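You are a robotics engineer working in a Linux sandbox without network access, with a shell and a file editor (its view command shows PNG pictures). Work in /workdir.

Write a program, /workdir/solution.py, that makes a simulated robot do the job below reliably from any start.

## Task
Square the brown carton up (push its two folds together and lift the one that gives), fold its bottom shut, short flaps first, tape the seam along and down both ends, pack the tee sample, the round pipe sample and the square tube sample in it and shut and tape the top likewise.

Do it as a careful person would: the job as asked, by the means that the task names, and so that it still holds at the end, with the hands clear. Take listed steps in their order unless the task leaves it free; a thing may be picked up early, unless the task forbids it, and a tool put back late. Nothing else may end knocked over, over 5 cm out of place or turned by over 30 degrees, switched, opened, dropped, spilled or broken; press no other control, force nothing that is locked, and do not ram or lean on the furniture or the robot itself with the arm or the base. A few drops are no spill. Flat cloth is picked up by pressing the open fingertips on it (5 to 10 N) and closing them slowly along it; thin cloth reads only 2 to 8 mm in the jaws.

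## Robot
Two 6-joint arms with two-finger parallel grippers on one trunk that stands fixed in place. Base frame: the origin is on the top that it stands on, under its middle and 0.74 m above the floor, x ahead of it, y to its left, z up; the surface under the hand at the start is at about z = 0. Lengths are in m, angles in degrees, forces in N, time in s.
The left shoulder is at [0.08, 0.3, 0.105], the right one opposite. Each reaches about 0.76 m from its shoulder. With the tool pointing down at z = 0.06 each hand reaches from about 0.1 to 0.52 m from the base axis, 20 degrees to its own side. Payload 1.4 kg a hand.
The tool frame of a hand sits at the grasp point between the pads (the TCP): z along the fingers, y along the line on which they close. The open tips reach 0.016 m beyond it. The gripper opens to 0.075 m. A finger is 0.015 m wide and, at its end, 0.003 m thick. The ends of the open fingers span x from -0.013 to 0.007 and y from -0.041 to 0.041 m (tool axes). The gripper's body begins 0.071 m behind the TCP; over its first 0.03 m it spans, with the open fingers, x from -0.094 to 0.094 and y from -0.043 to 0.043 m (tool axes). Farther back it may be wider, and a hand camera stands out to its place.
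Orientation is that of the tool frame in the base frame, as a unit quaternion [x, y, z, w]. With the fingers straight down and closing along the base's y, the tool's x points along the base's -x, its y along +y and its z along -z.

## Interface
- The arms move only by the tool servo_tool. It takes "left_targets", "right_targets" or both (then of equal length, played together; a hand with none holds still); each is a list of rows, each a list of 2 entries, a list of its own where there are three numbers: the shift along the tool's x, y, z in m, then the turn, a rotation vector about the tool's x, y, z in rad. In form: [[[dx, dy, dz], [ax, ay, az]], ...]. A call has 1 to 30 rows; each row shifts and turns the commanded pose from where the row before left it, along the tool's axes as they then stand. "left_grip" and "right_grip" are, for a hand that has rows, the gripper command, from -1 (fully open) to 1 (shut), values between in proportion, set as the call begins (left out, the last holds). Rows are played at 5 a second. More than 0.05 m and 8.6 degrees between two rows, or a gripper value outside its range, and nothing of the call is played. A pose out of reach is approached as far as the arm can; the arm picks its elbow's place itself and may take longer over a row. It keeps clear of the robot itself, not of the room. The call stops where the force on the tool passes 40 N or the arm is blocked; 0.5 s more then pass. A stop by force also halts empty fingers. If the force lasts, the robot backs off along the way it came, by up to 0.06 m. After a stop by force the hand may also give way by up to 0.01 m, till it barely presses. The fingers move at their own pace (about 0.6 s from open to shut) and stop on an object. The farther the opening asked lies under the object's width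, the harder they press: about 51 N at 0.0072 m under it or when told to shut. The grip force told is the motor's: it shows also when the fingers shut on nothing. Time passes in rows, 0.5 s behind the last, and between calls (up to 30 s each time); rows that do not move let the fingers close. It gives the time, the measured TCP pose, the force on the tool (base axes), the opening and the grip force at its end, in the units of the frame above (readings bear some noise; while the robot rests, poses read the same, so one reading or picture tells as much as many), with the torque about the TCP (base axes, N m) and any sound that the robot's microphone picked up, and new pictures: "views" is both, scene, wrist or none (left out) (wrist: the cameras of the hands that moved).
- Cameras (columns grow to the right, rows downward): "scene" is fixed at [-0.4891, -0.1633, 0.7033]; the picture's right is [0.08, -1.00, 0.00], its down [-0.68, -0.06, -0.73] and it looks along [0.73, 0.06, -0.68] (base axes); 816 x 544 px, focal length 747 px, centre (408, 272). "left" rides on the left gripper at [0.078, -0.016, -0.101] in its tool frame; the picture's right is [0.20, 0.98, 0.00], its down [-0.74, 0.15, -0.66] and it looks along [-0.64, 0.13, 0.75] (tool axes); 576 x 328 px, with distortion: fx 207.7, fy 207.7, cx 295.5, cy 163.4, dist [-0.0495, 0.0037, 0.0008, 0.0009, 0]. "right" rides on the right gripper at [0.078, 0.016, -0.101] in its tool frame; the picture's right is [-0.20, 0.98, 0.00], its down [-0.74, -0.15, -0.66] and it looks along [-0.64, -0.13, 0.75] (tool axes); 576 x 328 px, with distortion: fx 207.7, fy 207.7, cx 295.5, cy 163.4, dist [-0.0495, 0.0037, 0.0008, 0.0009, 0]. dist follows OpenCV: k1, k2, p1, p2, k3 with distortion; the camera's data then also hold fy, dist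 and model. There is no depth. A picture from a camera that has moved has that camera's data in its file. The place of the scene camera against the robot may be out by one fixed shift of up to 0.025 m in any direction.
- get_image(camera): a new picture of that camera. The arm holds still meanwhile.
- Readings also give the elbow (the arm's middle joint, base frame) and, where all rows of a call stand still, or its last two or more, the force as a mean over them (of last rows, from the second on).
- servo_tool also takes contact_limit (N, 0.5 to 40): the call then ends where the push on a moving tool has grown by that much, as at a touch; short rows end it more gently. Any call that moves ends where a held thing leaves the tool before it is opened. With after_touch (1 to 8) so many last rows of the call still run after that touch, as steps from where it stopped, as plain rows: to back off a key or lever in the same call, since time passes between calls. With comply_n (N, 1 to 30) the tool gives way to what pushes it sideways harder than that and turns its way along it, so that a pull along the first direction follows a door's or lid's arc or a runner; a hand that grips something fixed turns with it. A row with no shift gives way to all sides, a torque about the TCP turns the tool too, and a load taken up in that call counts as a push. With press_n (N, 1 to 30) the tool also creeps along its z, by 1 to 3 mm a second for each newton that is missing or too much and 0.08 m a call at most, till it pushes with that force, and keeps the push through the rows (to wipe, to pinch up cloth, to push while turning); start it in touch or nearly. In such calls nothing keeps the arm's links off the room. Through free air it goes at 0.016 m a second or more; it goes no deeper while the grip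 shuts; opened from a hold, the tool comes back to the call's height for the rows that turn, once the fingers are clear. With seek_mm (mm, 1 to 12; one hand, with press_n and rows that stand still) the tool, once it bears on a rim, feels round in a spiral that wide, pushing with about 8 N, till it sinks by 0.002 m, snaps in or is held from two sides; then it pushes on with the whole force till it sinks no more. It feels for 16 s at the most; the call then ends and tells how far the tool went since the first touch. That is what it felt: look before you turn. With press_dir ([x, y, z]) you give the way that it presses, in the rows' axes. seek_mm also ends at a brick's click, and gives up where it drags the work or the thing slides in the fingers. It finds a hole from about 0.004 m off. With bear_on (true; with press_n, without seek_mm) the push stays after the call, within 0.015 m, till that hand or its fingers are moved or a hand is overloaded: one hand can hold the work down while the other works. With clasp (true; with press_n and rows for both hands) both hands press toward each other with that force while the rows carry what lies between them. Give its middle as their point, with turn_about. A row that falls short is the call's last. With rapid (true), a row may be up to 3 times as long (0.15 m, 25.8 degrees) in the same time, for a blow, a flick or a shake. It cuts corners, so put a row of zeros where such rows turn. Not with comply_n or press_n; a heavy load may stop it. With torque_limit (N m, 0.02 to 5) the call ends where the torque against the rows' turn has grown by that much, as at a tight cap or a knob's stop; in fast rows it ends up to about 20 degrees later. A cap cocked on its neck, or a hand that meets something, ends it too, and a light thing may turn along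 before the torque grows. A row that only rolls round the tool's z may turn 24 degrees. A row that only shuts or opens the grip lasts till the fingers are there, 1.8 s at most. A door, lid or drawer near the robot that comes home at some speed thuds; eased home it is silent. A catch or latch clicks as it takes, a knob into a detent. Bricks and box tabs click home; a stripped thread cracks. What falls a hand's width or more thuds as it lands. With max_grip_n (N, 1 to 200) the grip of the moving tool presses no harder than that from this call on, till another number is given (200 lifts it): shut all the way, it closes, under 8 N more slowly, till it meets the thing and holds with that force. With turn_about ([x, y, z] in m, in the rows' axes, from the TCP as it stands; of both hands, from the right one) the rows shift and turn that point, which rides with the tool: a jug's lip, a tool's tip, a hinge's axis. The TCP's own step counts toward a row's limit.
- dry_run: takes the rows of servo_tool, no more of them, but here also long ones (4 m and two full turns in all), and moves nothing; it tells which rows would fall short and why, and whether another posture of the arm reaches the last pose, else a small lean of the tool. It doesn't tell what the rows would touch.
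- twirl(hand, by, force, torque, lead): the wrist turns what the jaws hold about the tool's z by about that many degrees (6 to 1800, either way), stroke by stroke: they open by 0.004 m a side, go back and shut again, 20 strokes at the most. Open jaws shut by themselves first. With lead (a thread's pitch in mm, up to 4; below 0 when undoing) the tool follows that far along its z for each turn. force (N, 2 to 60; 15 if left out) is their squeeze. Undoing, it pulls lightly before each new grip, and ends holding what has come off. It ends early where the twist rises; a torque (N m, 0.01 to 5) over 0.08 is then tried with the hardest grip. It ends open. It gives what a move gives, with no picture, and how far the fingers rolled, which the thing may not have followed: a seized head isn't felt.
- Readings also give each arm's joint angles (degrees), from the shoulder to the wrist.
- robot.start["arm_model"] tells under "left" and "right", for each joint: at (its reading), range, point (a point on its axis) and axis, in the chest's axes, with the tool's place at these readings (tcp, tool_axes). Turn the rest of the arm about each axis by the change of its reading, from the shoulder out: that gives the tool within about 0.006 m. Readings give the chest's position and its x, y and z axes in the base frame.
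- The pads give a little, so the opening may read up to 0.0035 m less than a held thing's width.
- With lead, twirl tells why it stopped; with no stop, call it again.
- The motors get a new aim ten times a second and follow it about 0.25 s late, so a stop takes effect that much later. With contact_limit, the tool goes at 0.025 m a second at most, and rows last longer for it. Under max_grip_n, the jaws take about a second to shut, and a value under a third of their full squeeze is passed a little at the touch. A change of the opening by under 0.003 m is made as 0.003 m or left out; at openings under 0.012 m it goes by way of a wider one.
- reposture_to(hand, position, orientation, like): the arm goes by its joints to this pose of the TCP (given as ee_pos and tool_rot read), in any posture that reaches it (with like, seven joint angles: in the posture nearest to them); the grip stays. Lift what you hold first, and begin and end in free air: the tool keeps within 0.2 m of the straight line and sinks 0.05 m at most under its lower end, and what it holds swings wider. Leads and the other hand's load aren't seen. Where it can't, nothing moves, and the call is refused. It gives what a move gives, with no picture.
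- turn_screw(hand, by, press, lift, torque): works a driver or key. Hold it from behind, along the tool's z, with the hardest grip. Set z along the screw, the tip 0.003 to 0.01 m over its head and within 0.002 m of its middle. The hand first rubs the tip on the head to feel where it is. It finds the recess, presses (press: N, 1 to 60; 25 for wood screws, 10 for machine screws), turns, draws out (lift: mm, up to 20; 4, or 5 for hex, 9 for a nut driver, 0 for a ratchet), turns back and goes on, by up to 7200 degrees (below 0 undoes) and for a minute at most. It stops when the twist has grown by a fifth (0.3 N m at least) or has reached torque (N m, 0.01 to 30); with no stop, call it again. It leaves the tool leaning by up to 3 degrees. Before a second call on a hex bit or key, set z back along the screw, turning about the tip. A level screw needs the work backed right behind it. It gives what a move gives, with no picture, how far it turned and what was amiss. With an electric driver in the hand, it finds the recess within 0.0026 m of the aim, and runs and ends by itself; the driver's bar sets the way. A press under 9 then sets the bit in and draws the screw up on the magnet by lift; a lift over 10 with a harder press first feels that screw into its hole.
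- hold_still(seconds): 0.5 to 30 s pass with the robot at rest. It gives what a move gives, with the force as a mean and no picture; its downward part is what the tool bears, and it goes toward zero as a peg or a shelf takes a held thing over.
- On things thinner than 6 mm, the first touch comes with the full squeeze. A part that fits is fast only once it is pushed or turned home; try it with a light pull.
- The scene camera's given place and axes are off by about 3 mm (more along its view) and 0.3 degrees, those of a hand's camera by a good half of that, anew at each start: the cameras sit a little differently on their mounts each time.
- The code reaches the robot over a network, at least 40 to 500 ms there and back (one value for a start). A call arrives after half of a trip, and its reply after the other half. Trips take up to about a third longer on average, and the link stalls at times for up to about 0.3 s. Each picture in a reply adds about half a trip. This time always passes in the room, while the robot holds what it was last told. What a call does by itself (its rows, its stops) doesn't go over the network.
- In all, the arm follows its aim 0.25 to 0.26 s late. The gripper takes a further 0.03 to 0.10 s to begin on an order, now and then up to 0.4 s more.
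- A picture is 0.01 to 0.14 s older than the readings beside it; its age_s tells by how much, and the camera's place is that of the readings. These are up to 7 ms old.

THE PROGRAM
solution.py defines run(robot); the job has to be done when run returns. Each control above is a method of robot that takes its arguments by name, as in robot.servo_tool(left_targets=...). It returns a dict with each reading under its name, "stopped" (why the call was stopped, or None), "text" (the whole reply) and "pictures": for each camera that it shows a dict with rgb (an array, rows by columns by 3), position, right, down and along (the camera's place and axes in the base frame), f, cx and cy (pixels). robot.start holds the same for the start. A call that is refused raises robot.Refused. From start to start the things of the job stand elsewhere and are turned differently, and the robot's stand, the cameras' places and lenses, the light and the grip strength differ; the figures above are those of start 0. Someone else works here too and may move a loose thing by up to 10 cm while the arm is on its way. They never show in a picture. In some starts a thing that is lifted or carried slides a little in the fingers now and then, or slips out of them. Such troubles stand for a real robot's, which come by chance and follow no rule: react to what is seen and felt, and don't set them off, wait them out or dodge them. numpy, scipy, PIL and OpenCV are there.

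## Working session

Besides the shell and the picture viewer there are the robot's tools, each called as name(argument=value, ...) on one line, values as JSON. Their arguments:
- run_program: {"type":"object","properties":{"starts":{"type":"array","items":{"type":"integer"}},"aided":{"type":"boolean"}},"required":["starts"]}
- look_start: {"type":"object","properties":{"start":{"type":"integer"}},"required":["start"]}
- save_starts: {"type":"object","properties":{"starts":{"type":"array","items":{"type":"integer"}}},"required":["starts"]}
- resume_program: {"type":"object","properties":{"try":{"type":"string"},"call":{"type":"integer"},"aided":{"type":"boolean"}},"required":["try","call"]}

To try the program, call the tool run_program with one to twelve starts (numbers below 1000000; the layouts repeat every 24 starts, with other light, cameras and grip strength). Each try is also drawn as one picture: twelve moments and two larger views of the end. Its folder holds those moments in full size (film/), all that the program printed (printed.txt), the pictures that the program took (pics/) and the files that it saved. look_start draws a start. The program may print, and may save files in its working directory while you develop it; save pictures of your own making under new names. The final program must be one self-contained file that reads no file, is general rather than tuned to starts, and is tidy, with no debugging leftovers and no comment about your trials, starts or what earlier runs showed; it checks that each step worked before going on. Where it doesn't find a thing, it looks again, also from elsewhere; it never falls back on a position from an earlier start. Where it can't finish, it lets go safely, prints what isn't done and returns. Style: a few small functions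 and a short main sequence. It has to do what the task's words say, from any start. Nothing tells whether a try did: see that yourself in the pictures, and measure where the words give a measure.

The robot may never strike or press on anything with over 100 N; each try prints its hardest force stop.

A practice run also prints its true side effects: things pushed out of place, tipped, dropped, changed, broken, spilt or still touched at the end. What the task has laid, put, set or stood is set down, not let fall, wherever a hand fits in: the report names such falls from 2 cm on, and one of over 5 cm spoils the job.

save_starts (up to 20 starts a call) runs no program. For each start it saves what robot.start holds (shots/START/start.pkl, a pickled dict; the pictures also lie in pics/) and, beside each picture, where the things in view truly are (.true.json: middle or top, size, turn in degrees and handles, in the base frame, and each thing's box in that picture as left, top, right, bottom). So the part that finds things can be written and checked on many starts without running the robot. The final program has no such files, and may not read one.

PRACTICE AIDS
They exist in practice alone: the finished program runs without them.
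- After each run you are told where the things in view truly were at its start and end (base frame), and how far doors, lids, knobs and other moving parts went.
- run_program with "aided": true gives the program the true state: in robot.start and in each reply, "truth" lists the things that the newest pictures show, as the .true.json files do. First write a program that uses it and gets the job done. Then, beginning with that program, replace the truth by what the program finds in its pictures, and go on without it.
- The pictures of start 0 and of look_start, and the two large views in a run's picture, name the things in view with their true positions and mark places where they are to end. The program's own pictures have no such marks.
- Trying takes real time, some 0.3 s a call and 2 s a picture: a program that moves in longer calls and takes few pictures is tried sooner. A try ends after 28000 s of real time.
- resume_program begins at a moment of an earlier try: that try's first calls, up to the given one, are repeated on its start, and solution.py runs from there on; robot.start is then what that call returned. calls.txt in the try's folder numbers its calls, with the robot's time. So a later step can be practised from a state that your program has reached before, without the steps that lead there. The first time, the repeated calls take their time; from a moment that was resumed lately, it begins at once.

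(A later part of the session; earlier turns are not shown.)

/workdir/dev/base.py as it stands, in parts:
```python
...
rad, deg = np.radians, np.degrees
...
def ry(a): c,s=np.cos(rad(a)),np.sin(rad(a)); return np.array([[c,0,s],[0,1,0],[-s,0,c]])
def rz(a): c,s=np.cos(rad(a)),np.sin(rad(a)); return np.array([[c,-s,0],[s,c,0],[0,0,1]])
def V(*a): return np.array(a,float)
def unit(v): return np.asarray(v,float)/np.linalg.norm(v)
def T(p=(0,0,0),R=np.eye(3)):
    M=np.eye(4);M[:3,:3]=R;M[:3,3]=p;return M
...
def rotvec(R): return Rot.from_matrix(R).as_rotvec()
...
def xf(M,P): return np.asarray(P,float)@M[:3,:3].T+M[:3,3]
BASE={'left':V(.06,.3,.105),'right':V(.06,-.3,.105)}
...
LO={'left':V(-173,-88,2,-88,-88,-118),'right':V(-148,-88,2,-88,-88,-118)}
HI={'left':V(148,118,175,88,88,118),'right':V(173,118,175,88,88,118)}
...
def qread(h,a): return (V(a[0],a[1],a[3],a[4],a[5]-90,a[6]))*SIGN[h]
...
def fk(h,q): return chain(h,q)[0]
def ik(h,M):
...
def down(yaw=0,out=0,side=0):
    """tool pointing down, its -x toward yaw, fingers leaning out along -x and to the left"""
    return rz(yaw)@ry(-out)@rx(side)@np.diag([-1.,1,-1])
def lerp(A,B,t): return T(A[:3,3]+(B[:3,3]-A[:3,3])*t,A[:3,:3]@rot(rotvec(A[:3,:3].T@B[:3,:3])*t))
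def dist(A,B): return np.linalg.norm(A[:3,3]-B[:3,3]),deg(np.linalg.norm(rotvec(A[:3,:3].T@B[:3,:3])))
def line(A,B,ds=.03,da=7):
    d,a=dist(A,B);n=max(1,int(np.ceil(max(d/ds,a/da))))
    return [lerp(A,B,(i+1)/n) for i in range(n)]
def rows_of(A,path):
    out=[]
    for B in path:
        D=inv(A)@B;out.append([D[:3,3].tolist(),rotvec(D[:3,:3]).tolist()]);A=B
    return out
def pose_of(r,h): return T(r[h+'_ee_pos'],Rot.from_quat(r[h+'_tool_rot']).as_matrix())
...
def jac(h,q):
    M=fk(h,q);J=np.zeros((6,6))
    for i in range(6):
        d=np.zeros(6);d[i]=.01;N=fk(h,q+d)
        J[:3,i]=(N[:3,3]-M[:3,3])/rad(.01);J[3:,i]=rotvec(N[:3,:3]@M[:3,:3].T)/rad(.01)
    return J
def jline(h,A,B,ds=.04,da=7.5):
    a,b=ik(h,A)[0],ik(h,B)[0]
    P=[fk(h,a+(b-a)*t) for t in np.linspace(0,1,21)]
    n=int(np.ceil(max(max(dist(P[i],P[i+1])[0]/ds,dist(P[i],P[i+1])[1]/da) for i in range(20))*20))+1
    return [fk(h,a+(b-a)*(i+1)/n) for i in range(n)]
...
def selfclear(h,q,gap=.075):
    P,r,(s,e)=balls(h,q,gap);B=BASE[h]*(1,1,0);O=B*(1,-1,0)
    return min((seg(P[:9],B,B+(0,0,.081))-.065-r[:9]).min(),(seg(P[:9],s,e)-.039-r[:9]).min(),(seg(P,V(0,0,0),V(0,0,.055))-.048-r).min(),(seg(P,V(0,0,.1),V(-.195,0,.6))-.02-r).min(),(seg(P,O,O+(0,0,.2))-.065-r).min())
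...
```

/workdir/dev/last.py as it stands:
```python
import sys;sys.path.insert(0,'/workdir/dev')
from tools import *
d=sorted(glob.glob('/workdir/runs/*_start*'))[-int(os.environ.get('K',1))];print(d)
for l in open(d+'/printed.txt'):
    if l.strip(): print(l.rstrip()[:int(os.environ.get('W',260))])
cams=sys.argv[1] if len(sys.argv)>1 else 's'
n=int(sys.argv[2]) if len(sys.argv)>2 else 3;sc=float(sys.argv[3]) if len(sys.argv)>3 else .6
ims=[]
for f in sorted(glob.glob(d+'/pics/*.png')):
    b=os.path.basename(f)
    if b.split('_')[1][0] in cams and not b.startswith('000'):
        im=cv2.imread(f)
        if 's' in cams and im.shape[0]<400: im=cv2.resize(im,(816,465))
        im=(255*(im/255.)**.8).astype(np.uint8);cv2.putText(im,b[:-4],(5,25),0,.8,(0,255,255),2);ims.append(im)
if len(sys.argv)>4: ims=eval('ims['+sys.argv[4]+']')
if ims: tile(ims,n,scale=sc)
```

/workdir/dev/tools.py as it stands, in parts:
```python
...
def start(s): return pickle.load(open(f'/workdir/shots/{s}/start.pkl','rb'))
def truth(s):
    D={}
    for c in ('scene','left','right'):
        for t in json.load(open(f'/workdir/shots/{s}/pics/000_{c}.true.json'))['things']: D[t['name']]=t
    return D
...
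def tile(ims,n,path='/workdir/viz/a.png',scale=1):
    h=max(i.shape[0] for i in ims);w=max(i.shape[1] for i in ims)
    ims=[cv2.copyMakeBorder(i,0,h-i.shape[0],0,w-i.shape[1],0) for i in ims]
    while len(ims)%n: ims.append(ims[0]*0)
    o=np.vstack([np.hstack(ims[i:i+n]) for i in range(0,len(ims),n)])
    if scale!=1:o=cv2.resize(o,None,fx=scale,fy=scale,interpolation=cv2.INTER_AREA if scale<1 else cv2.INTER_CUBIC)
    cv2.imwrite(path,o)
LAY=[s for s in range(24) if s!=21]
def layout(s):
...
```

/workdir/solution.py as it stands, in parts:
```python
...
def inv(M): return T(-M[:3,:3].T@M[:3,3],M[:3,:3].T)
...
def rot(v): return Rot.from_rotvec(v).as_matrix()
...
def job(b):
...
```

run_program(starts=[22,46], aided=true)

```text
start 22: the program ran to its end; ended at 70 s after 41 calls; force stops 0; side effects: none; picture: runs/014_start22/film.png
truly, at the start (base frame, m): brown carton middle [0.169, -0.023, 0.002], turned -86.0 degrees; tee sample middle [0.478, -0.554, 0.018], turned 84.0 degrees; brown carton inside top [0.125, -0.026, 0.079], turned -86.0 degrees; round pipe sample middle [0.296, -0.379, 0.019], turned -35.0 degrees; square tube sample middle [0.408, -0.726, 0.015], turned 46.0 degrees; brown carton back top flap middle [0.268, -0.166, 0.011], turned to 0.0 degrees (shut 90.0, open 0.0); brown carton back wall middle [0.179, -0.172, 0.011], turned to 178.0 degrees (shut 90.0, open 0.0); leaflet middle [0.48, -0.094, 0.133], turned -106.0 degrees; brown carton back bottom flap middle [0.091, -0.178, 0.011], turned to 0.0 degrees (shut 90.0, open 0.0); red tape gun middle [0.144, -0.523, 0.029], turned 5.0 degrees; brown carton front top flap middle [0.258, -0.017, 0.002], turned to 0.0 degrees (shut 90.0, open 0.0);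 brown carton left top flap middle [0.251, 0.018, 0.008], turned to 0.0 degrees (shut 90.0, open 0.0); brown carton left wall middle [0.167, 0.012, 0.008], turned to 2.0 degrees (shut 90.0, open 0.0); brown carton front bottom flap middle [0.08, -0.029, 0.002], turned to 0.0 degrees (shut 90.0, open 0.0); brown carton left bottom flap middle [0.082, 0.007, 0.008], turned to 0.0 degrees (shut 90.0, open 0.0)
truly, at the end (base frame, m): brown carton middle [0.169, -0.023, 0.002], turned -86.0 degrees; tee sample middle [0.478, -0.554, 0.018], turned 84.0 degrees; round pipe sample middle [0.296, -0.379, 0.019], turned -35.0 degrees; square tube sample middle [0.408, -0.726, 0.015], turned 46.0 degrees; brown carton back top flap middle [0.268, -0.166, 0.011], turned to 0.0 degrees (shut 90.0, open 0.0); red tape gun middle [0.144, -0.523, 0.029], turned 5.0 degrees; leaflet middle [0.48, -0.094, 0.133], turned -106.0 degrees; brown carton left wall middle [0.167, 0.012, 0.008], turned to 2.0 degrees (shut 90.0, open 0.0); brown carton left top flap middle [0.251, 0.018, 0.008], turned to 0.0 degrees (shut 90.0, open 0.0); brown carton back wall middle [0.179, -0.172, 0.011], turned to 178.0 degrees (shut 90.0, open 0.0); brown carton left bottom flap middle [0.082, 0.007, 0.008], turned to 0.0 degrees (shut 90.0, open 0.0); brown carton front top flap middle [0.258, -0.017, 0.002], turned to 0.0 degrees (shut 90.0, open 0.0); brown carton front bottom flap middle [0.08, -0.029, 0.002], turned to 0.0 degrees (shut 90.0, open 0.0); brown carton back bottom flap middle [0.091, -0.178, 0.011], turned to 0.0 degrees (shut 90.0, open 0.0)
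truly, parts that move: brown carton back top flap turns from 90 (shut) to 0 (open) degrees: 0 at the start, 0 to 0 on the way, 0 at the end; brown carton back wall turns from 90 (shut) to 0 (open) degrees: 178 at the start, 178 to 178 on the way, 178 at the end; brown carton back bottom flap turns from 90 (shut) to 0 (open) degrees: 0 at the start, 0 to 0 on the way, 0 at the end; brown carton front top flap turns from 90 (shut) to 0 (open) degrees: 0 at the start, 0 to 0 on the way, 0 at the end; brown carton left top flap turns from 90 (shut) to 0 (open) degrees: 0 at the start, 0 to 0 on the way, 0 at the end; brown carton left wall turns from 90 (shut) to 0 (open) degrees: 2 at the start, 2 to 2 on the way, 2 at the end; brown carton front bottom flap turns from 90 (shut) to 0 (open) degrees: 0 at the start, 0 to 0 on the way, 0 at the end; brown carton left bottom flap turns from 90 (shut) to 0 (open) degrees: 0 at the start, 0 to 0 on the way, 0 at the end

start 46: the program ran to its end; ended at 70 s after 41 calls; force stops 0; side effects: none; picture: runs/014_start46/film.png
truly, at the start (base frame, m): tee sample middle [0.478, -0.554, 0.018], turned 84.0 degrees; brown carton inside top [0.125, -0.026, 0.079], turned -86.0 degrees; round pipe sample middle [0.296, -0.379, 0.019], turned -35.0 degrees; square tube sample middle [0.408, -0.726, 0.015], turned 46.0 degrees; brown carton back top flap middle [0.268, -0.166, 0.011], turned to 0.0 degrees (shut 90.0, open 0.0); brown carton back wall middle [0.179, -0.172, 0.011], turned to 178.0 degrees (shut 90.0, open 0.0); leaflet middle [0.48, -0.094, 0.133], turned -106.0 degrees; brown carton back bottom flap middle [0.091, -0.178, 0.011], turned to 0.0 degrees (shut 90.0, open 0.0); red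 tape gun middle [0.144, -0.523, 0.029], turned 5.0 degrees; brown carton front top flap middle [0.258, -0.017, 0.002], turned to 0.0 degrees (shut 90.0, open 0.0); brown carton left top flap middle [0.251, 0.018, 0.008], turned to 0.0 degrees (shut 90.0, open 0.0); brown carton left wall middle [0.167, 0.012, 0.008], turned to 2.0 degrees (shut 90.0, open 0.0); brown carton front bottom flap middle [0.08, -0.029, 0.002], turned to 0.0 degrees (shut 90.0, open 0.0); brown carton left bottom flap middle [0.082, 0.007, 0.008], turned to 0.0 degrees (shut 90.0, open 0.0)
truly, at the end (base frame, m): tee sample middle [0.478, -0.554, 0.018], turned 84.0 degrees; brown carton inside top [0.125, -0.026, 0.079], turned -86.0 degrees; round pipe sample middle [0.296, -0.379, 0.019], turned -35.0 degrees; square tube sample middle [0.408, -0.726, 0.015], turned 46.0 degrees; brown carton back top flap middle [0.268, -0.166, 0.011], turned to 0.0 degrees (shut 90.0, open 0.0); red tape gun middle [0.144, -0.523, 0.029], turned 5.0 degrees; leaflet middle [0.48, -0.094, 0.133], turned -106.0 degrees; brown carton left wall middle [0.167, 0.012, 0.008], turned to 2.0 degrees (shut 90.0, open 0.0); brown carton back wall middle [0.179, -0.172, 0.011], turned to 178.0 degrees (shut 90.0, open 0.0); brown carton left top flap middle [0.251, 0.018, 0.008], turned to 0.0 degrees (shut 90.0, open 0.0); brown carton left bottom flap middle [0.082, 0.007, 0.008], turned to 0.0 degrees (shut 90.0, open 0.0); brown carton front top flap middle [0.258, -0.017, 0.002], turned to 0.0 degrees (shut 90.0, open 0.0); brown carton front bottom flap middle [0.08, -0.029, 0.002], turned to 0.0 degrees (shut 90.0, open 0.0); brown carton back bottom flap middle [0.091, -0.178, 0.011], turned to 0.0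 degrees (shut 90.0, open 0.0)
truly, parts that move: brown carton back top flap turns from 90 (shut) to 0 (open) degrees: 0 at the start, 0 to 0 on the way, 0 at the end; brown carton back wall turns from 90 (shut) to 0 (open) degrees: 178 at the start, 178 to 178 on the way, 178 at the end; brown carton back bottom flap turns from 90 (shut) to 0 (open) degrees: 0 at the start, 0 to 0 on the way, 0 at the end; brown carton front top flap turns from 90 (shut) to 0 (open) degrees: 0 at the start, 0 to 0 on the way, 0 at the end; brown carton left top flap turns from 90 (shut) to 0 (open) degrees: 0 at the start, 0 to 0 on the way, 0 at the end; brown carton left wall turns from 90 (shut) to 0 (open) degrees: 2 at the start, 2 to 2 on the way, 2 at the end; brown carton front bottom flap turns from 90 (shut) to 0 (open) degrees: 0 at the start, 0 to 0 on the way, 0 at the end; brown carton left bottom flap turns from 90 (shut) to 0 (open) degrees: 0 at the start, 0 to 0 on the way, 0 at the end
```

```bash
cd /workdir/dev; cat > t.py <<'E'
from tools import *
for d in sorted(glob.glob('/workdir/runs/*_start*'))[-2:]:
    log=pickle.load(open(d+'/log.pkl','rb'));print(d,len(log))
    for h in BASE:
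        C=np.array([ik(h,c[h])[0] for _,c,r in log]);Q=np.array([ik(h,pose_of(r,h))[0] for _,c,r in log]);Qr=np.array([qread(h,r[h+'_joint angles']) for _,c,r in log])
        dq=np.diff(C,axis=0);E=(C-Qr)[1:];print(h,'ik-read',(Q-Qr).std(0).round(2),(Q-Qr).mean(0).round(2))
        for j in range(6):
            m=abs(dq[:,j])>2.9;s=np.sign(dq[m,j]);e=E[m,j];w=(np.arange(len(dq))%2)[m];big=(np.arange(len(dq))%4==0)[m]
            A=np.c_[s,s*0+1,s*w,s*big];x=np.linalg.lstsq(A,e,rcond=None)[0];print('  ',j,x.round(2),(e-A@x).std().round(2))
E
python3 t.py
```

```text
/workdir/runs/014_start22 41
left ik-read [0.1  0.06 0.04 0.05 0.1  0.09] [ 0.02  0.01 -0.    0.01  0.02  0.01]
   0 [ 0.58 -0.18  0.1   0.08] 0.41
   1 [ 0.52  0.01 -0.14 -0.17] 0.23
   2 [ 0.85 -0.11  0.23  0.17] 0.18
   3 [ 1.01 -0.05 -0.19  0.05] 0.26
   4 [ 0.89 -0.18 -0.25  0.02] 0.37
   5 [ 0.95 -0.06 -0.09 -0.06] 0.34
right ik-read [0.07 0.06 0.06 0.06 0.08 0.06] [-0.01 -0.   -0.01  0.01 -0.    0.  ]
   0 [ 0.49 -0.15 -0.16 -0.09] 0.2
   1 [ 0.51 -0.06 -0.06 -0.05] 0.29
   2 [ 1.14  0.04 -0.16 -0.25] 0.23
   3 [ 1.02 -0.13 -0.05  0.08] 0.23
   4 [ 0.93 -0.03 -0.11  0.05] 0.29
   5 [ 0.82 -0.17 -0.09  0.42] 0.25
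/workdir/runs/014_start46 41
left ik-read [0.09 0.06 0.05 0.05 0.11 0.08] [-0.02 -0.01 -0.01  0.01 -0.02 -0.03]
   0 [ 0.49 -0.03  0.13  0.14] 0.46
   1 [ 0.48 -0.01 -0.06  0.02] 0.25
   2 [ 0.88 -0.09  0.05  0.18] 0.2
   3 [ 0.97 -0.1  -0.1   0.07] 0.25
   4 [ 0.84 -0.03 -0.23 -0.08] 0.54
   5 [ 0.94 -0.   -0.23  0.09] 0.45
right ik-read [0.07 0.05 0.06 0.06 0.07 0.06] [-0.02  0.01 -0.02  0.02 -0.01 -0.  ]
   0 [ 0.28 -0.09  0.07  0.04] 0.25
   1 [ 0.44  0.03  0.04 -0.  ] 0.3
   2 [ 1.02 -0.11 -0.15 -0.17] 0.2
   3 [ 1.05 -0.04 -0.12 -0.08] 0.26
   4 [ 0.89 -0.01  0.02  0.07] 0.26
   5 [ 0.91 -0.15 -0.17  0.46] 0.3
```

```bash
cd /workdir; cat > dev/motion.py <<'E'
class Abort(Exception): pass
L,R='left','right'
SLACK=V(.42,.45,.9,.95,.75,.85)
class Bot:
    def __init__(s,robot,state=None):
        s.robot=robot;s.r=robot.start;s.log=[];s.truth={};s.n=0;s.quiet=False
        s.cmd={h:pose_of(s.r,h) for h in BASE};s.goal={h:m.copy() for h,m in s.cmd.items()}
        s.side={h:np.zeros(6) for h in BASE};s.bias={h:np.zeros(6) for h in BASE};s.world={};s.mem={}
        if state: s.__dict__.update(state)
        s.note(s.r)
    def state(s): return pickle.loads(pickle.dumps({k:getattr(s,k) for k in('cmd','goal','side','bias','truth','n','world','mem','r')}))
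    def note(s,r):
        s.truth_now={t['name']:t for t in r.get('truth',[]) or []};s.truth.update(s.truth_now)
    def pose(s,h): return pose_of(s.r,h)
    def gap(s,h): return s.r[h+'_finger_gap']
    def force(s,h): return np.array(s.r.get(h+'_mean force',s.r[h+'_wrist_force']))
    def aims(s,h,path):
        q=ik(h,s.goal[h])[0];out=[]
        for M in path:
            n,m=ik(h,M)
            if m<0: raise Abort(f'out of reach {h} {m:.1f} {n.round(0)}')
            s.side[h]=np.clip(s.side[h]+(n-q)/.2,-1,1);q=n
            out.append(fk(h,np.clip(q+SLACK*s.side[h]+s.bias[h],LO[h],HI[h])))
        s.goal[h]=path[-1];return out
    def play(s,paths,grip=None,tag='',views='none',**kw):
        n=max(len(p) for p in paths.values())
        for h,p in paths.items():
            c=min(selfclear(h,ik(h,M)[0],s.gap(h)) for M in p)
            if c<.003: print('! self',h,tag,round(c,3))
        A={h:s.aims(h,list(p)+[p[-1]]*(n-len(p))) for h,p in paths.items()}
        F={h:[s.cmd[h]] for h in A}
        for i in range(n):
            k=max(len(line(F[h][-1],A[h][i],.048,8.3)) for h in A)
            for h in A: a=F[h][-1];F[h]+=[lerp(a,A[h][i],(j+1)/k) for j in range(k)]
        n=len(F[h])-1
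        for i in range(0,n,30):
            a={h+'_targets':rows_of(F[h][i],F[h][i+1:i+31]) for h in F}
            if grip and i==0: a.update({h+'_grip':g for h,g in grip.items()})
            s.r=r=s.robot.servo_tool(views=views if i+30>=n else 'none',**a,**kw);s.note(r);s.n+=1
            for h in F: s.cmd[h]=F[h][min(i+30,n)]
            msg=[l for l in r['text'].split('\n') if 'out of reach' in l or 'stopped' in l or 'sound' in l or 'heard' in l]
            if msg: print('   >>',[l[:40]+'..'+l[-110:] if len(l)>160 else l for l in msg])
            if r['stopped'] or 'approached as far' in r['text']: s.log.append((tag,s.state()));raise Abort('stop '+tag)
        s.log.append((tag,s.state()))
        if tag and not s.quiet: print(f'#{s.n} {tag} t{r["time"]:.0f}',*[f'|{h[0]} p{I(s.pose(h)[:3,3]*1000)} e{I((s.pose(h)-s.goal[h])[:3,3]*1000)} a{I(deg(rotvec(s.pose(h)[:3,:3]@s.goal[h][:3,:3].T)))} F{I(s.force(h))} g{s.gap(h)*1000:.0f}' for h in paths],carton_state(s))
    def move(s,h,g,tag='',ds=.03,da=7,wait=0,grip=None,**kw):
        s.play({h:line(s.goal[h],g,ds,da)+[g]*wait},None if grip is None else {h:grip},tag,**kw)
    def swing(s,h,g,tag='',wait=0,grip=None,**kw):
        s.play({h:jline(h,s.goal[h],g)+[g]*wait},None if grip is None else {h:grip},tag,**kw)
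    def grip(s,h,g,tag='',**kw): s.play({h:[s.goal[h]]*4},{h:g},tag,**kw)
    def settle(s,h,n=3,tag='',tol=.0012):
        for i in range(n):
            d,a=dist(s.pose(h),s.goal[h])
            if d<tol and a<1: break
            e=ik(h,s.goal[h])[0]-ik(h,s.pose(h))[0];k=abs(e)>.12
            s.side[h][k]=np.sign(e[k]);s.bias[h][k]+=e[k]*.8;s.play({h:[s.goal[h]]},tag=tag)
    def touch(s,h,g,tag='touch',depth=.008):
        """go on past g until something holds the hand back; returns where it got to"""
        d=unit(g[:3,3]-s.goal[h][:3,3]);s.move(h,shift(g,*(d*depth)),tag,ds=.006)
        for i in range(6):
            if (s.goal[h]-s.pose(h))[:3,3]@d>.005: break
            s.move(h,shift(s.goal[h],*(d*.006)),tag,ds=.006)
        return s.pose(h)
    def look(s,cam='scene'):
        r=s.robot.get_image(camera=cam);s.note(r);s.n+=1;s.log.append(('look',s.state(),r));return r['pictures'][cam]
    def save(s):
        pickle.dump(s.log,open('log.pkl','wb'));print('END call',s.n);print('\n'+' '*2500)
def shift(M,*d): return T(M[:3,3]+V(*d),M[:3,:3])
def frame(z,x):
    z=unit(z);x=unit(np.asarray(x,float)-z*(z@np.asarray(x,float)));return np.stack([x,np.cross(z,x),z],1)
def I(v): return '('+','.join(str(int(round(x))) for x in v)+')'
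def carton_state(b):
    N=b.truth_now;g=lambda n:(f"{N['brown carton '+n]['now']:.0f}" if 'brown carton '+n in N else '?')
    w=[N['brown carton '+k+' wall']['now'] if k!='back' else 180-N['brown carton back wall']['now'] for k in('left','right','back') if 'brown carton '+k+' wall' in N]
    o=f'W{w[0]:.1f}' if w else 'W?'
    for e in('bottom','top'): o+=' '+e[0].upper()+'/'.join(g(f'{w} {e} flap') for w in('left','right','front','back'))
    t=N.get('brown carton')
    if t: o+=f" C{I(V(*t['centre'])*1000)}y{t['yaw']:.0f}t{t['tilt']}"
    return o
def run(robot):
    import base64,zlib
    b=Bot(robot,pickle.loads(zlib.decompress(base64.b64decode(STATE))) if 'STATE' in globals() else None)
    try: job(b)
    except (Abort,robot.Refused) as e: print('ABORT',e)
    except Exception:
        import traceback;print(traceback.format_exc())
    b.save()
def cframe(b):
    """the flat carton's frame, from its top layer"""
    t=b.truth['brown carton left wall'];a=b.truth['brown carton back wall'];u=V(*a['centre'])-t['centre'];u[2]=0;u=unit(u)
    return T(V(*t['centre'][:2],0)+u*.035,frame((0,0,1),u))
def yaw_of(M): return deg(np.arctan2(M[1,0],M[0,0]))
E
cat > mk.sh <<'E'
#!/bin/bash
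# mk.sh [-r RUN CALL] files...
cd /workdir; cat dev/base.py dev/motion.py > solution.py
if [ "$1" = -r ]; then python3 - "$2" "$3" >> solution.py <<'P'
import sys,glob,pickle,zlib,base64
d=[x for x in sorted(glob.glob('/workdir/runs/*')) if x.split('/')[-1].startswith(sys.argv[1])][0]
s=[e[1] for e in pickle.load(open(d+'/log.pkl','rb')) if e[1]['n']==int(sys.argv[2])][-1]
s['r']={k:v for k,v in s['r'].items() if k not in('pictures','truth')}
print('STATE=%r'%base64.b64encode(zlib.compress(pickle.dumps(s))))
P
shift 3; fi
cat "$@" >> solution.py; python3 -c "import ast;ast.parse(open('/workdir/solution.py').read())"
E
cd dev; python3 -c "
from tools import *
U=T((0,0,0),rz(45))
for k in LAY:
    L=layout(k);u=U if k not in(10,11,22) else T((0,0,0),rz(90));y0=45 if k not in(10,11,22) else 90
    f=lambda M:str((xf(u,M[:3,3])[:2]*1000).round().astype(int))+'%d'%(deg(np.arctan2(M[1,0],M[0,0]))+y0)
    print(k,*[n+f(L[n][0]) for n in('carton','leaf','gun','pipe','tee','tube') if n in L])
"
```

```text
0 carton[175 -29]0 leaf[257 314]1 gun[573  -6]95 pipe[532 291]-88 tee[634 346]-103 tube[801 264]85
1 carton[189 -53]0 leaf[383 323]-9 gun[723 -57]95 pipe[351 151]186 tee[559 128]171 tube[866 216]-61
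2 carton[205 -25]-4 leaf[216 287]12 gun[623  -6]95 pipe[598 197]-18 tee[691 274]85 tube[722 394]103
3 carton[175 -29]0 leaf[255 317]0 gun[573  -6]95 pipe[721 176]69 tee[605 246]185 tube[818 323]184
4 carton[175 -29]0 leaf[256 314]1 gun[573  -6]95 pipe[310 141]-119 tee[602 356]199 tube[684 253]15
5 carton[175 -29]0 leaf[257 317]0 gun[573  -6]95 pipe[538 317]181 tee[624 265]182 tube[739 228]167
6 carton[213 -41]3 leaf[233 327]5 gun[573  -6]95 pipe[359 163]104 tee[655 218]92 tube[628 344]220
7 carton[175 -29]0 leaf[257 315]1 gun[573  -6]95 pipe[767 229]4 tee[715 398]195 tube[530 228]122
8 carton[175 -29]0 leaf[257 315]1 gun[573  -6]95 pipe[539 280]138 tee[675 388]-126 tube[720 160]-69
9 carton[206 -16]-22 leaf[274 322]10 gun[623 -56]95 pipe[554 414]-87 tee[566 293]185 tube[700 160]-21
10 carton[  9 205]-17 leaf[223 479]-3 gun[523 144]95 pipe[202 307]75 tee[565 463]221 tube[670 308]12
11 carton[ 28 167]-29 leaf[259 479]-7 gun[523 144]95 pipe[393 287]207 tee[660 324]109 tube[652 521]210
12 carton[233  33]-27 leaf[317 342]2 gun[672  -6]95 pipe[617 442]122 tee[750 329]140 tube[802 160]-65
13 carton[208  -1]10 leaf[252 303]13 gun[623 -56]95 pipe[802  21]-66 tee[621 180]15 tube[841 225]84
14 carton[195 -51]2 leaf[339 283]-16 gun[672  -6]95 pipe[623 322]-5 tee[740 346]222 tube[798 221]121
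15 carton[247  -8]0 leaf[404 320]6 gun[672  -6]95 pipe[808  53]162 tee[704 371]157 tube[781 279]36
16 carton[243 -21]-22 leaf[303 272]4 gun[723 -57]95 pipe[462  82]-98 tee[692 224]-24 tube[887 229]-55
17 carton[199   8]-27 leaf[281 390]-4 gun[672  -6]95 pipe[421 146]189 tee[655 425]106 tube[664 223]103
18 carton[175 -29]0 leaf[255 316]0 gun[573  -6]95 pipe[529 257]-100 tee[640 329]-76 tube[851 305]215
19 carton[183 -43]-1 leaf[284 219]-2 gun[623 -56]95 pipe[680 334]75 tee[760 173]95 tube[663 172]-26
20 carton[174 -21]2 leaf[223 284]15 gun[573  -6]95 pipe[805 240]15 tee[613 267]160 tube[815 337]134
22 carton[ 23 170]4 leaf[ 94 480]-16 gun[523 144]95 pipe[379 296]55 tee[554 478]174 tube[726 408]136
23 carton[240 -36]-7 leaf[228 239]-13 gun[623 -56]95 pipe[548 228]25 tee[865 284]96 tube[668 173]149
```

```bash
cd /workdir; cat > dev/p8.py <<'E'
def drag(b,G):
    C=cframe(b);g=lambda C,z:C@T((.075,0,z),down(90))@T((-.002,0,-.016))
    b.swing(R,g(C,.07),'over',grip=-1);b.touch(R,g(C,.012));dz=b.goal[R][2,3]-g(C,0)[2,3]
    b.move(R,g(G,dz),'drag',ds=.012,da=3);b.move(R,g(G,.07),'up')
def job(b):
    G=T(rz(-45)@V(.25,.06,0),rz(-57))
    drag(b,G);C=cframe(b)
    # tool leaning t from vertical, pointing along s*x, thin side of the finger in that plane
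    def tipm(x,z,s,t,flip): return C@T((x,0,z),ry(-s*t)@down(90*flip))@T((-.002,0,-.016))
    for h,s,x in((L,1,-.13),(R,-1,.28)):
        for flip in(1,-1):
            for t in(30,40,50,60):
                q,m=ik(h,tipm(x,.005,s,t,flip));print(h,flip,t,q.round(),round(m),round(selfclear(h,q,0),3))
    b.look()
E
./mk.sh dev/p8.py
```

```text
(no output)
```

run_program(starts=[15], aided=true)

```text
start 15: the program ran to its end; ended at 8 s after 5 calls; force stops 0; side effects: none; picture: runs/015_start15/film.png
truly, at the start (base frame, m): tee sample middle [0.76, -0.236, 0.018], turned 112.0 degrees; brown carton inside top [0.137, -0.212, 0.079], turned -45.0 degrees; round pipe sample middle [0.609, -0.534, 0.019], turned 117.0 degrees; square tube sample middle [0.749, -0.355, 0.015], turned -9.0 degrees; brown carton back top flap middle [0.338, -0.224, 0.011], turned to 0.0 degrees (shut 90.0, open 0.0); brown carton back wall middle [0.275, -0.287, 0.011], turned to 178.0 degrees (shut 90.0, open 0.0); red tape gun middle [0.471, -0.48, 0.029], turned 50.0 degrees; brown carton back bottom flap middle [0.212, -0.35, 0.011], turned to 0.0 degrees (shut 90.0, open 0.0); leaflet middle [0.512, -0.06, 0.133], turned -39.0 degrees; brown carton front top flap middle [0.232, -0.118, 0.002], turned to 0.0 degrees (shut 90.0, open 0.0); brown carton left top flap middle [0.205, -0.096, 0.008], turned to 0.0 degrees (shut 90.0, open 0.0); brown carton left wall middle [0.144, -0.156, 0.008], turned to 2.0 degrees (shut 90.0, open 0.0); brown carton front bottom flap middle [0.106, -0.243, 0.002], turned to 0.0 degrees (shut 90.0, open 0.0); brown carton left bottom flap middle [0.084, -0.216, 0.008], turned to 0.0 degrees (shut 90.0, open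 0.0)
truly, at the end (base frame, m): tee sample middle [0.76, -0.236, 0.018], turned 112.0 degrees; brown carton inside top [0.16, -0.187, 0.079], turned -49.0 degrees; round pipe sample middle [0.609, -0.534, 0.019], turned 117.0 degrees; square tube sample middle [0.749, -0.355, 0.015], turned -9.0 degrees; brown carton back wall middle [0.293, -0.27, 0.011], turned to 178.0 degrees (shut 90.0, open 0.0); brown carton back top flap middle [0.359, -0.212, 0.011], turned to 0.0 degrees (shut 90.0, open 0.0); brown carton front top flap middle [0.26, -0.099, 0.002], turned to 0.1 degrees (shut 90.0, open 0.0); brown carton left wall middle [0.17, -0.131, 0.008], turned to 2.0 degrees (shut 90.0, open 0.0); brown carton left top flap middle [0.234, -0.075, 0.008], turned to 0.0 degrees (shut 90.0, open 0.0); brown carton back bottom flap middle [0.226, -0.329, 0.011], turned to 0.0 degrees (shut 90.0, open 0.0); brown carton front bottom flap middle [0.127, -0.217, 0.002], turned to 0.1 degrees (shut 90.0, open 0.0); brown carton left bottom flap middle [0.107, -0.188, 0.008], turned to 0.0 degrees (shut 90.0, open 0.0); leaflet middle [0.512, -0.06, 0.133], turned -39.0 degrees; red tape gun middle [0.471, -0.48, 0.029], turned 50.0 degrees
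truly, parts that move: brown carton back top flap turns from 90 (shut) to 0 (open) degrees: 0 at the start, 0 to 0 on the way, 0 at the end; brown carton back wall turns from 90 (shut) to 0 (open) degrees: 178 at the start, 178 to 178 on the way, 178 at the end; brown carton back bottom flap turns from 90 (shut) to 0 (open) degrees: 0 at the start, 0 to 0 on the way, 0 at the end; brown carton front top flap turns from 90 (shut) to 0 (open) degrees: 0 at the start, 0 to 0.1 on the way, 0.1 at the end; brown carton left top flap turns from 90 (shut) to 0 (open) degrees: 0 at the start, 0 to 0 on the way, 0 at the end; brown carton left wall turns from 90 (shut) to 0 (open) degrees: 2 at the start, 2 to 2 on the way, 2 at the end; brown carton front bottom flap turns from 90 (shut) to 0 (open) degrees: 0 at the start, 0 to 0.1 on the way, 0.1 at the end; brown carton left bottom flap turns from 90 (shut) to 0 (open) degrees: 0 at the start, 0 to 0 on the way, 0 at the end
```

```bash
cd /workdir; python3 dev/last.py s 1 .9
```

```text
/workdir/runs/015_start15
#1 over t2 |r p(219,-232,85) e(-4,1,-1) a(-1,1,0) F(4,1,3) g75 W2.0 B0/?/0/0 T0/?/0/0
#2 touch t5 |r p(222,-232,29) e(-1,0,9) a(0,0,1) F(0,2,15) g75 W2.0 B0/?/0/0 T0/?/0/0
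#3 drag t7 |r p(239,-213,30) e(-23,-17,10) a(-3,5,1) F(-6,-6,6) g75 W2.0 B0/?/0/0 T0/?/0/0
#4 up t8 |r p(265,-197,83) e(3,-1,-3) a(0,-1,0) F(1,-2,-4) g75 W2.0 B0/?/0/0 T0/?/0/0
left 1 30 [ -85.    0.  137.   18.  -17. -123.] -5 0.01
left 1 40 [ -89.   -3.  146.    4.  -25. -123.] -5 -0.01
left 1 50 [ -93.   -2.  155.  -13.  -32. -122.] -4 -0.029
left 1 60 [ -96.    4.  162.  -36.  -40. -119.] -1 -0.047
left -1 30 [-98.  14. 121.  25. -23.  44.] 54 -0.027
left -1 40 [-102.   12.  129.   13.  -31.   44.] 46 -0.05
left -1 50 [-106.   13.  136.   -2.  -40.   45.] 39 -0.056
left -1 60 [-109.   16.  142.  -19.  -49.   49.] 33 -0.054
right 1 30 [-14.  47.  70.  89. -16. -59.] -1 0.147
right 1 40 [-16.  57.  56. 102. -20. -64.] -14 0.122
right 1 50 [-18.  71.  38. 118. -23. -69.] -30 0.089
right 1 60 [-19.  86.  14. 136. -26. -74.] -48 0.056
right -1 30 [-26.  37.  86.  84. -11. 110.] 4 0.165
right -1 40 [-27.  47.  76.  95. -14. 107.] -7 0.147
right -1 50 [-28.  57.  64. 107. -15. 103.] -19 0.119
right -1 60 [-29.  68.  51. 119. -17. 100.] -31 0.085
END call 5
```

View /workdir/viz/a.png

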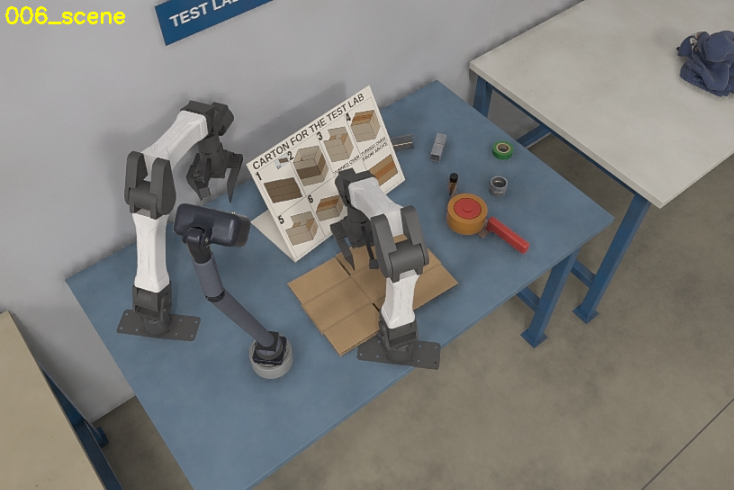

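```bash
cd /workdir/dev; head -8 ../runs/015*/calls.txt | cut -c1-200; cat > t.py <<'E'
from tools import *
X={h:[] for h in BASE}
for d in sorted(glob.glob('/workdir/runs/*_start*')):
    if not os.path.exists(d+'/log.pkl'): continue
    for e in pickle.load(open(d+'/log.pkl','rb')):
        if e[0]=='look': continue
        try:
            c,r=(e[1],e[2]) if len(e)==3 else (e[1]['cmd'],e[1]['r'])
            for h in BASE:
                q=qread(h,r[h+'_joint angles']);qc=ik(h,c[h])[0];w=np.r_[r[h+'_wrist_force'],r[h+'_moment']]
                X[h].append(np.r_[rad(qc-q),-jac(h,q).T@w,int(d.split('/')[-1][:3])])
        except Exception as x: pass
ims=[]
for h in BASE:
    A=np.array(X[h]);print(h,len(A))
    for j in range(6):
        im=np.full((260,260,3),255,np.uint8);sx=[1500,1500,1500,400,400,800][j];sy=[15,15,15,30,30,80][j]
        cv2.line(im,(130,0),(130,260),(200,200,200));cv2.line(im,(0,130),(260,130),(200,200,200))
        for a in A: cv2.circle(im,(int(130+a[j]*sx),int(130-a[6+j]*sy)),1,(0,0,255) if a[12]>=13 else (255,0,0),-1)
        m=abs(A[:,j])<.5;k=(A[m,j]@A[m,6+j])/(A[m,j]@A[m,j]);cv2.putText(im,f'{h[0]}{j} k={k:.0f}',(5,15),0,.5,(0,0,0));ims.append(im)
tile(ims,6)
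E
python3 t.py
```

```text
1 2.0 s servo_tool
2 5.0 s servo_tool
3 6.7 s servo_tool
4 7.9 s servo_tool
5 8.2 s get_imageTraceback (most recent call last):
  File "/workdir/dev/t.py", line 6, in <module>
    if e[0]=='look': continue
       ~^^^
KeyError: 0
```

View /workdir/viz/a.png

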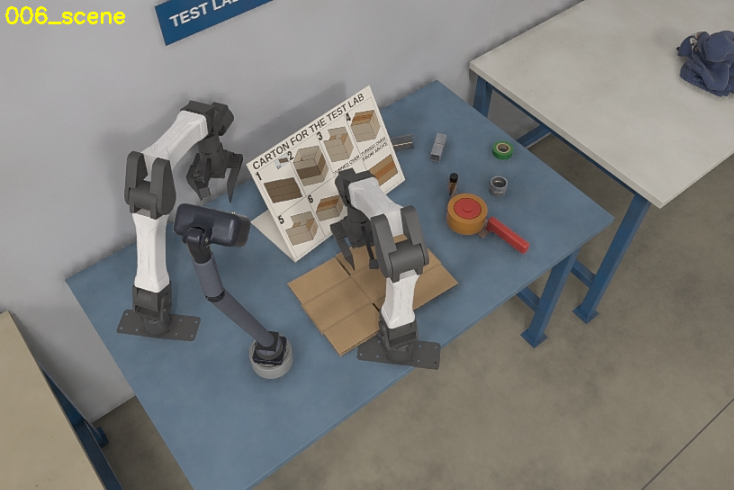

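```bash
cd /workdir/dev; sed -i "s/if e\[0\]=='look': continue/if not isinstance(e,tuple) or e[0]=='look': continue/" t.py; python3 t.py
```

```text
left 252
right 252
```

View /workdir/viz/a.png

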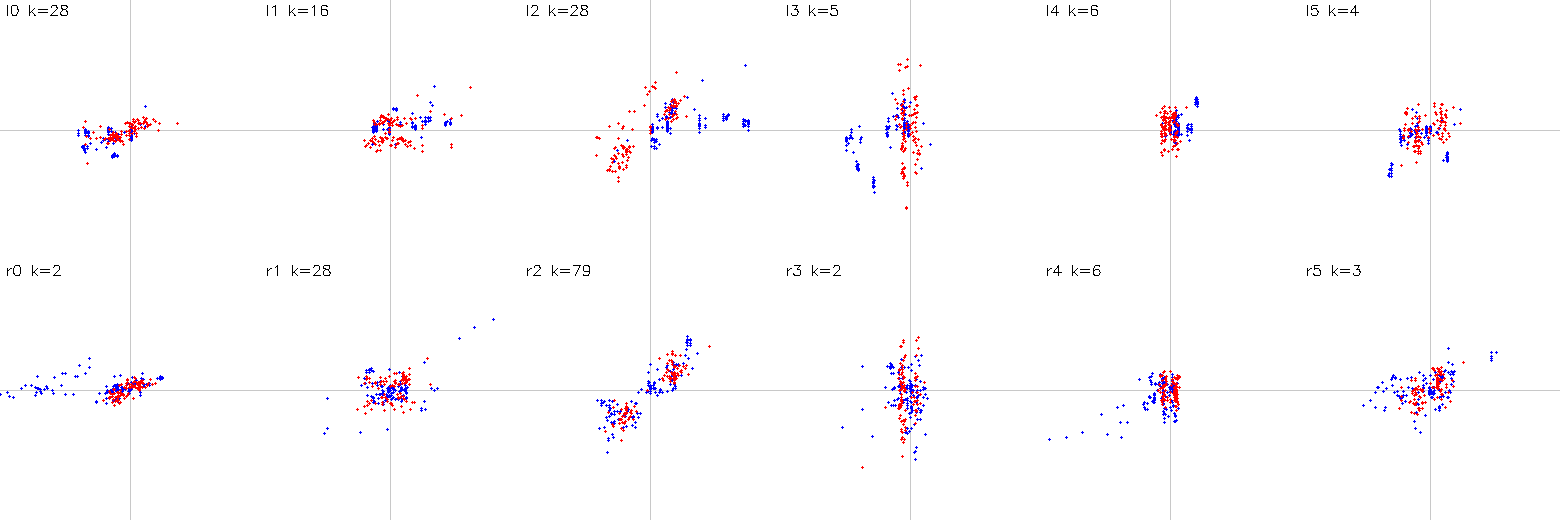

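```bash
cd /workdir; python3 - <<'E'
s=open('/workdir/dev/motion.py').read()
s=s.replace("SLACK=V(.42,.45,.9,.95,.75,.85)","SLACK=V(.42,.45,.9,.95,.75,.85);STIFF=V(80,80,80,10,10,10)")
s=s.replace("s.world={};s.mem={}","s.world={};s.mem={};s.push={h:[] for h in BASE}")
s=s.replace("'world','mem','r')","'world','mem','push','r')")
s=s.replace("out.append(fk(h,np.clip(q+SLACK*s.side[h]+s.bias[h],LO[h],HI[h])))","""tau=sum((jac(h,q).T@np.r_[F,np.cross(M[:3,:3]@p,F)] for F,p in s.push[h]),np.zeros(6))
            out.append(fk(h,np.clip(q+SLACK*s.side[h]+s.bias[h]+deg(tau/STIFF),LO[h],HI[h])))""")
s=s.replace("    def look(s,","""    def press(s,h,F,tag='',at=(0,0,.016),n=3,**kw):
        s.push[h]=[(V(*F),V(*at))] if any(F) else [];s.play({h:[s.goal[h]]*n},tag=tag,**kw)
    def look(s,""")
open('/workdir/dev/motion.py','w').write(s)
E
cat > dev/p8.py <<'E'
def job(b):
    C=cframe(b);u=C[:3,0]
    gl=lambda x,z:C@T((x,0,z),rz(-22)@ry(-42)@down(90))@T((-.002,0,-.016))
    gr=lambda x,z:C@T((x,0,z),rz(10)@ry(25)@down(90))@T((-.002,0,-.016))
    print(ik(L,gl(-.125,0)),selfclear(L,ik(L,gl(-.125,0))[0],0),ik(R,gr(.275,0)))
    b.move(R,shift(b.goal[R],0,0,.03),grip=1);b.swing(R,gr(.28,.06))
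    b.swing(L,gl(-.125,.16),grip=1);b.move(L,gl(-.125,.03));b.settle(L);M=b.touch(L,gl(-.125,.004));b.goal[L]=M;b.press(L,(0,0,-12),'anchor')
    z0=b.touch(R,gr(.28,.003))[2,3]-gr(0,0)[2,3];print('z0',z0)
    b.move(R,gr(.28,z0+.012));b.move(R,gr(.275,z0+.006));b.settle(R,tag='h')
    M=b.touch(R,gr(.255,z0+.006));b.move(R,shift(M,0,0,.002),'in',views='both')
    for f in(5,10,15,20,25):
        b.press(R,-u*f,f'F{f}',n=4,views='wrist' if f in(15,25) else 'none')
        if b.truth['brown carton back wall']['now']<176: break
    for i in range(3): b.move(R,shift(b.goal[R],0,0,.01),'lift',ds=.004,views='both' if i==2 else 'none')
E
./mk.sh -r 015 4 dev/p8.py
```

```text
(no output)
```

resume_program(try="015_start15", call=4, aided=true)

```text
start 15: the program ran to its end; ended at 9 s after 1 calls; force stops 0; side effects: none; picture: runs/016_start15/film.png
truly, at the start (base frame, m): tee sample middle [0.76, -0.236, 0.018], turned 112.0 degrees; brown carton inside top [0.137, -0.212, 0.079], turned -45.0 degrees; round pipe sample middle [0.609, -0.534, 0.019], turned 117.0 degrees; square tube sample middle [0.749, -0.355, 0.015], turned -9.0 degrees; brown carton back top flap middle [0.338, -0.224, 0.011], turned to 0.0 degrees (shut 90.0, open 0.0); brown carton back wall middle [0.275, -0.287, 0.011], turned to 178.0 degrees (shut 90.0, open 0.0); red tape gun middle [0.471, -0.48, 0.029], turned 50.0 degrees; brown carton back bottom flap middle [0.212, -0.35, 0.011], turned to 0.0 degrees (shut 90.0, open 0.0); leaflet middle [0.512, -0.06, 0.133], turned -39.0 degrees; brown carton front top flap middle [0.232, -0.118, 0.002], turned to 0.0 degrees (shut 90.0, open 0.0); brown carton left top flap middle [0.205, -0.096, 0.008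], turned to 0.0 degrees (shut 90.0, open 0.0); brown carton left wall middle [0.144, -0.156, 0.008], turned to 2.0 degrees (shut 90.0, open 0.0); brown carton front bottom flap middle [0.106, -0.243, 0.002], turned to 0.0 degrees (shut 90.0, open 0.0); brown carton left bottom flap middle [0.084, -0.216, 0.008], turned to 0.0 degrees (shut 90.0, open 0.0)
truly, at the end (base frame, m): tee sample middle [0.76, -0.236, 0.018], turned 112.0 degrees; brown carton inside top [0.16, -0.187, 0.079], turned -49.0 degrees; round pipe sample middle [0.609, -0.534, 0.019], turned 117.0 degrees; square tube sample middle [0.749, -0.355, 0.015], turned -9.0 degrees; brown carton back wall middle [0.293, -0.27, 0.011], turned to 178.0 degrees (shut 90.0, open 0.0); brown carton back top flap middle [0.359, -0.212, 0.011], turned to 0.0 degrees (shut 90.0, open 0.0); brown carton front top flap middle [0.26, -0.099, 0.002], turned to 0.1 degrees (shut 90.0, open 0.0); brown carton left wall middle [0.17, -0.131, 0.008], turned to 2.0 degrees (shut 90.0, open 0.0); brown carton left top flap middle [0.234, -0.075, 0.008], turned to 0.0 degrees (shut 90.0, open 0.0); brown carton back bottom flap middle [0.226, -0.329, 0.011], turned to 0.0 degrees (shut 90.0, open 0.0); brown carton front bottom flap middle [0.127, -0.217, 0.002], turned to 0.1 degrees (shut 90.0, open 0.0); brown carton left bottom flap middle [0.107, -0.188, 0.008], turned to 0.0 degrees (shut 90.0, open 0.0); leaflet middle [0.512, -0.06, 0.133], turned -39.0 degrees; red tape gun middle [0.471, -0.48, 0.029], turned 50.0 degrees
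truly, parts that move: brown carton back top flap turns from 90 (shut) to 0 (open) degrees: 0 at the start, 0 to 0 on the way, 0 at the end; brown carton back wall turns from 90 (shut) to 0 (open) degrees: 178 at the start, 178 to 178 on the way, 178 at the end; brown carton back bottom flap turns from 90 (shut) to 0 (open) degrees: 0 at the start, 0 to 0 on the way, 0 at the end; brown carton front top flap turns from 90 (shut) to 0 (open) degrees: 0 at the start, 0 to 0.1 on the way, 0.1 at the end; brown carton left top flap turns from 90 (shut) to 0 (open) degrees: 0 at the start, 0 to 0 on the way, 0 at the end; brown carton left wall turns from 90 (shut) to 0 (open) degrees: 2 at the start, 2 to 2 on the way, 2 at the end; brown carton front bottom flap turns from 90 (shut) to 0 (open) degrees: 0 at the start, 0 to 0.1 on the way, 0.1 at the end; brown carton left bottom flap turns from 90 (shut) to 0 (open) degrees: 0 at the start, 0 to 0 on the way, 0 at the end
```

```bash
cd /workdir; python3 dev/last.py sr 3 .6
```

```text
/workdir/runs/016_start15
(array([-77.2015,  -1.8722, 150.5886, -10.5208,  -4.4821, -94.9944]), np.float64(23.005630530783293)) -0.018780009991508712 (array([-10.5226,  41.9493,  77.3807,  83.0534, -11.4332, -64.2973]), np.float64(4.946611390895669))
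ABORT out of reach right -2.3 [ -1.  30.  76.  90.  -8. -50.]
END call 5
```

```bash
cd /workdir; cat > dev/mock.py <<'E'
# kinematic stand-in: catches crashes, reach and self-collision before a real run
import sys,io,contextlib,os;sys.path.insert(0,'/workdir/dev');os.chdir('/tmp')
G={'__name__':'sol'};exec(open('/workdir/solution.py').read(),G);globals().update({k:v for k,v in G.items() if k!='__name__'})
import base64,zlib,json
class Mock:
    class Refused(Exception): pass
    def __init__(s,k):
        s.start=pickle.load(open(f'/workdir/shots/{k%24}/start.pkl','rb'));s.pics=s.start['pictures'];D={}
        for c in ('scene','left','right'):
            for t in json.load(open(f'/workdir/shots/{k%24}/pics/000_{c}.true.json'))['things']: D[t['name']]=t
        s.start['truth']=list(D.values());s.cmd={h:pose_of(s.start,h) for h in BASE}
        if 'STATE' in G:
            st=pickle.loads(zlib.decompress(base64.b64decode(G['STATE'])));s.cmd=st['cmd'];s.start=dict(st['r'],truth=list(st['truth'].values()),pictures=s.pics)
        s.r=dict(s.start,text='',stopped=None)
    def servo_tool(s,views=None,**a):
        s.r=r=dict(s.r)
        for h in BASE:
            for d,w in a.get(h+'_targets',[]): s.cmd[h]=s.cmd[h]@T(d,rot(w))
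            M=s.cmd[h];r[h+'_ee_pos']=[*M[:2,3],max(M[2,3],-.016*M[2,2])];r[h+'_tool_rot']=Rot.from_matrix(M[:3,:3]).as_quat()
            if h+'_grip' in a: r[h+'_finger_gap']=.0375*(1-a[h+'_grip'])
        r['time']+=.5+.2*max(len(a.get(h+'_targets',[])) for h in BASE);return r
    def get_image(s,camera): return {'pictures':s.pics,'truth':s.start['truth']}
o=io.StringIO()
with contextlib.redirect_stdout(o): G['run'](Mock(int(sys.argv[1])))
for l in o.getvalue().split('\n'):
    if l.strip() and (not l.startswith('#') or len(sys.argv)>2): print(l[:200])
E
cat > dev/p8.py <<'E'
def drag(b,G):
    g=lambda C,z:C@T((.075,0,z),down(90))@T((-.002,0,-.016))
    C=cframe(b);b.swing(R,g(C,.05),'over',grip=-1);M=b.touch(R,g(C,.012),depth=.004);b.goal[R]=M;z=M[2,3]-.016
    b.press(R,(0,0,-5));C=cframe(b);K=inv(C)@M
    for i in range(3):
        C=cframe(b);b.move(R,G@inv(C)@b.goal[R],'drag',ds=.012,da=3)
    b.push[R]=[];b.move(R,shift(b.pose(R),0,0,.06),'up')
def job(b):
    G=T((.178,-.078,0),rz(-62))
    if 1: drag(b,G)
    C=cframe(b) if b.truth['brown carton back wall']['centre'][1]>-.25 else G;u=C[:3,0]
    gl=lambda x,z:C@T((x,0,z),rz(-18)@ry(-42)@down(90))@T((-.002,0,-.016))
    gr=lambda x,z:C@T((x,0,z),rz(0)@ry(30)@down(90))@T((-.002,0,-.016))
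    print(ik(L,gl(-.125,0)),selfclear(L,ik(L,gl(-.125,0))[0],0),ik(R,gr(.275,0)))
    b.swing(R,gr(.28,.06),grip=1)
    b.swing(L,gl(-.125,.16),grip=1);b.move(L,gl(-.125,.03));b.settle(L);M=b.touch(L,gl(-.125,.004));b.goal[L]=M;b.press(L,(0,0,-12),'anchor')
    z0=b.touch(R,gr(.28,.003))[2,3]-gr(0,0)[2,3];print('z0',z0)
    b.move(R,gr(.28,z0+.012));b.move(R,gr(.275,z0+.006));b.settle(R,tag='h')
    M=b.touch(R,gr(.255,z0+.006));b.move(R,shift(M,0,0,.002),'in',views='both')
    for f in(5,10,15,20,25):
        b.press(R,-u*f,f'F{f}',n=4,views='wrist' if f in(15,25) else 'none')
        if b.truth['brown carton back wall']['now']<176: break
    for i in range(3): b.move(R,shift(b.goal[R],0,0,.01),'lift',ds=.004,views='both' if i==2 else 'none')
E
./mk.sh -r 015 4 dev/p8.py; sed 's/if 1: drag/if 0: drag/' -i solution.py; python3 dev/mock.py 15; ./mk.sh -r 015 4 dev/p8.py
```

```text
(array([-59.1189, -23.0743, 164.9744,  -1.9729,  13.7979, -74.172 ]), np.float64(10.025610236928173)) 0.0350331867220439 (array([-13.5568,  27.2344, 103.0778,  70.6442, -21.9717, -45.6691]), np.float6
z0 -0.00011117704938856318
END call 36
```

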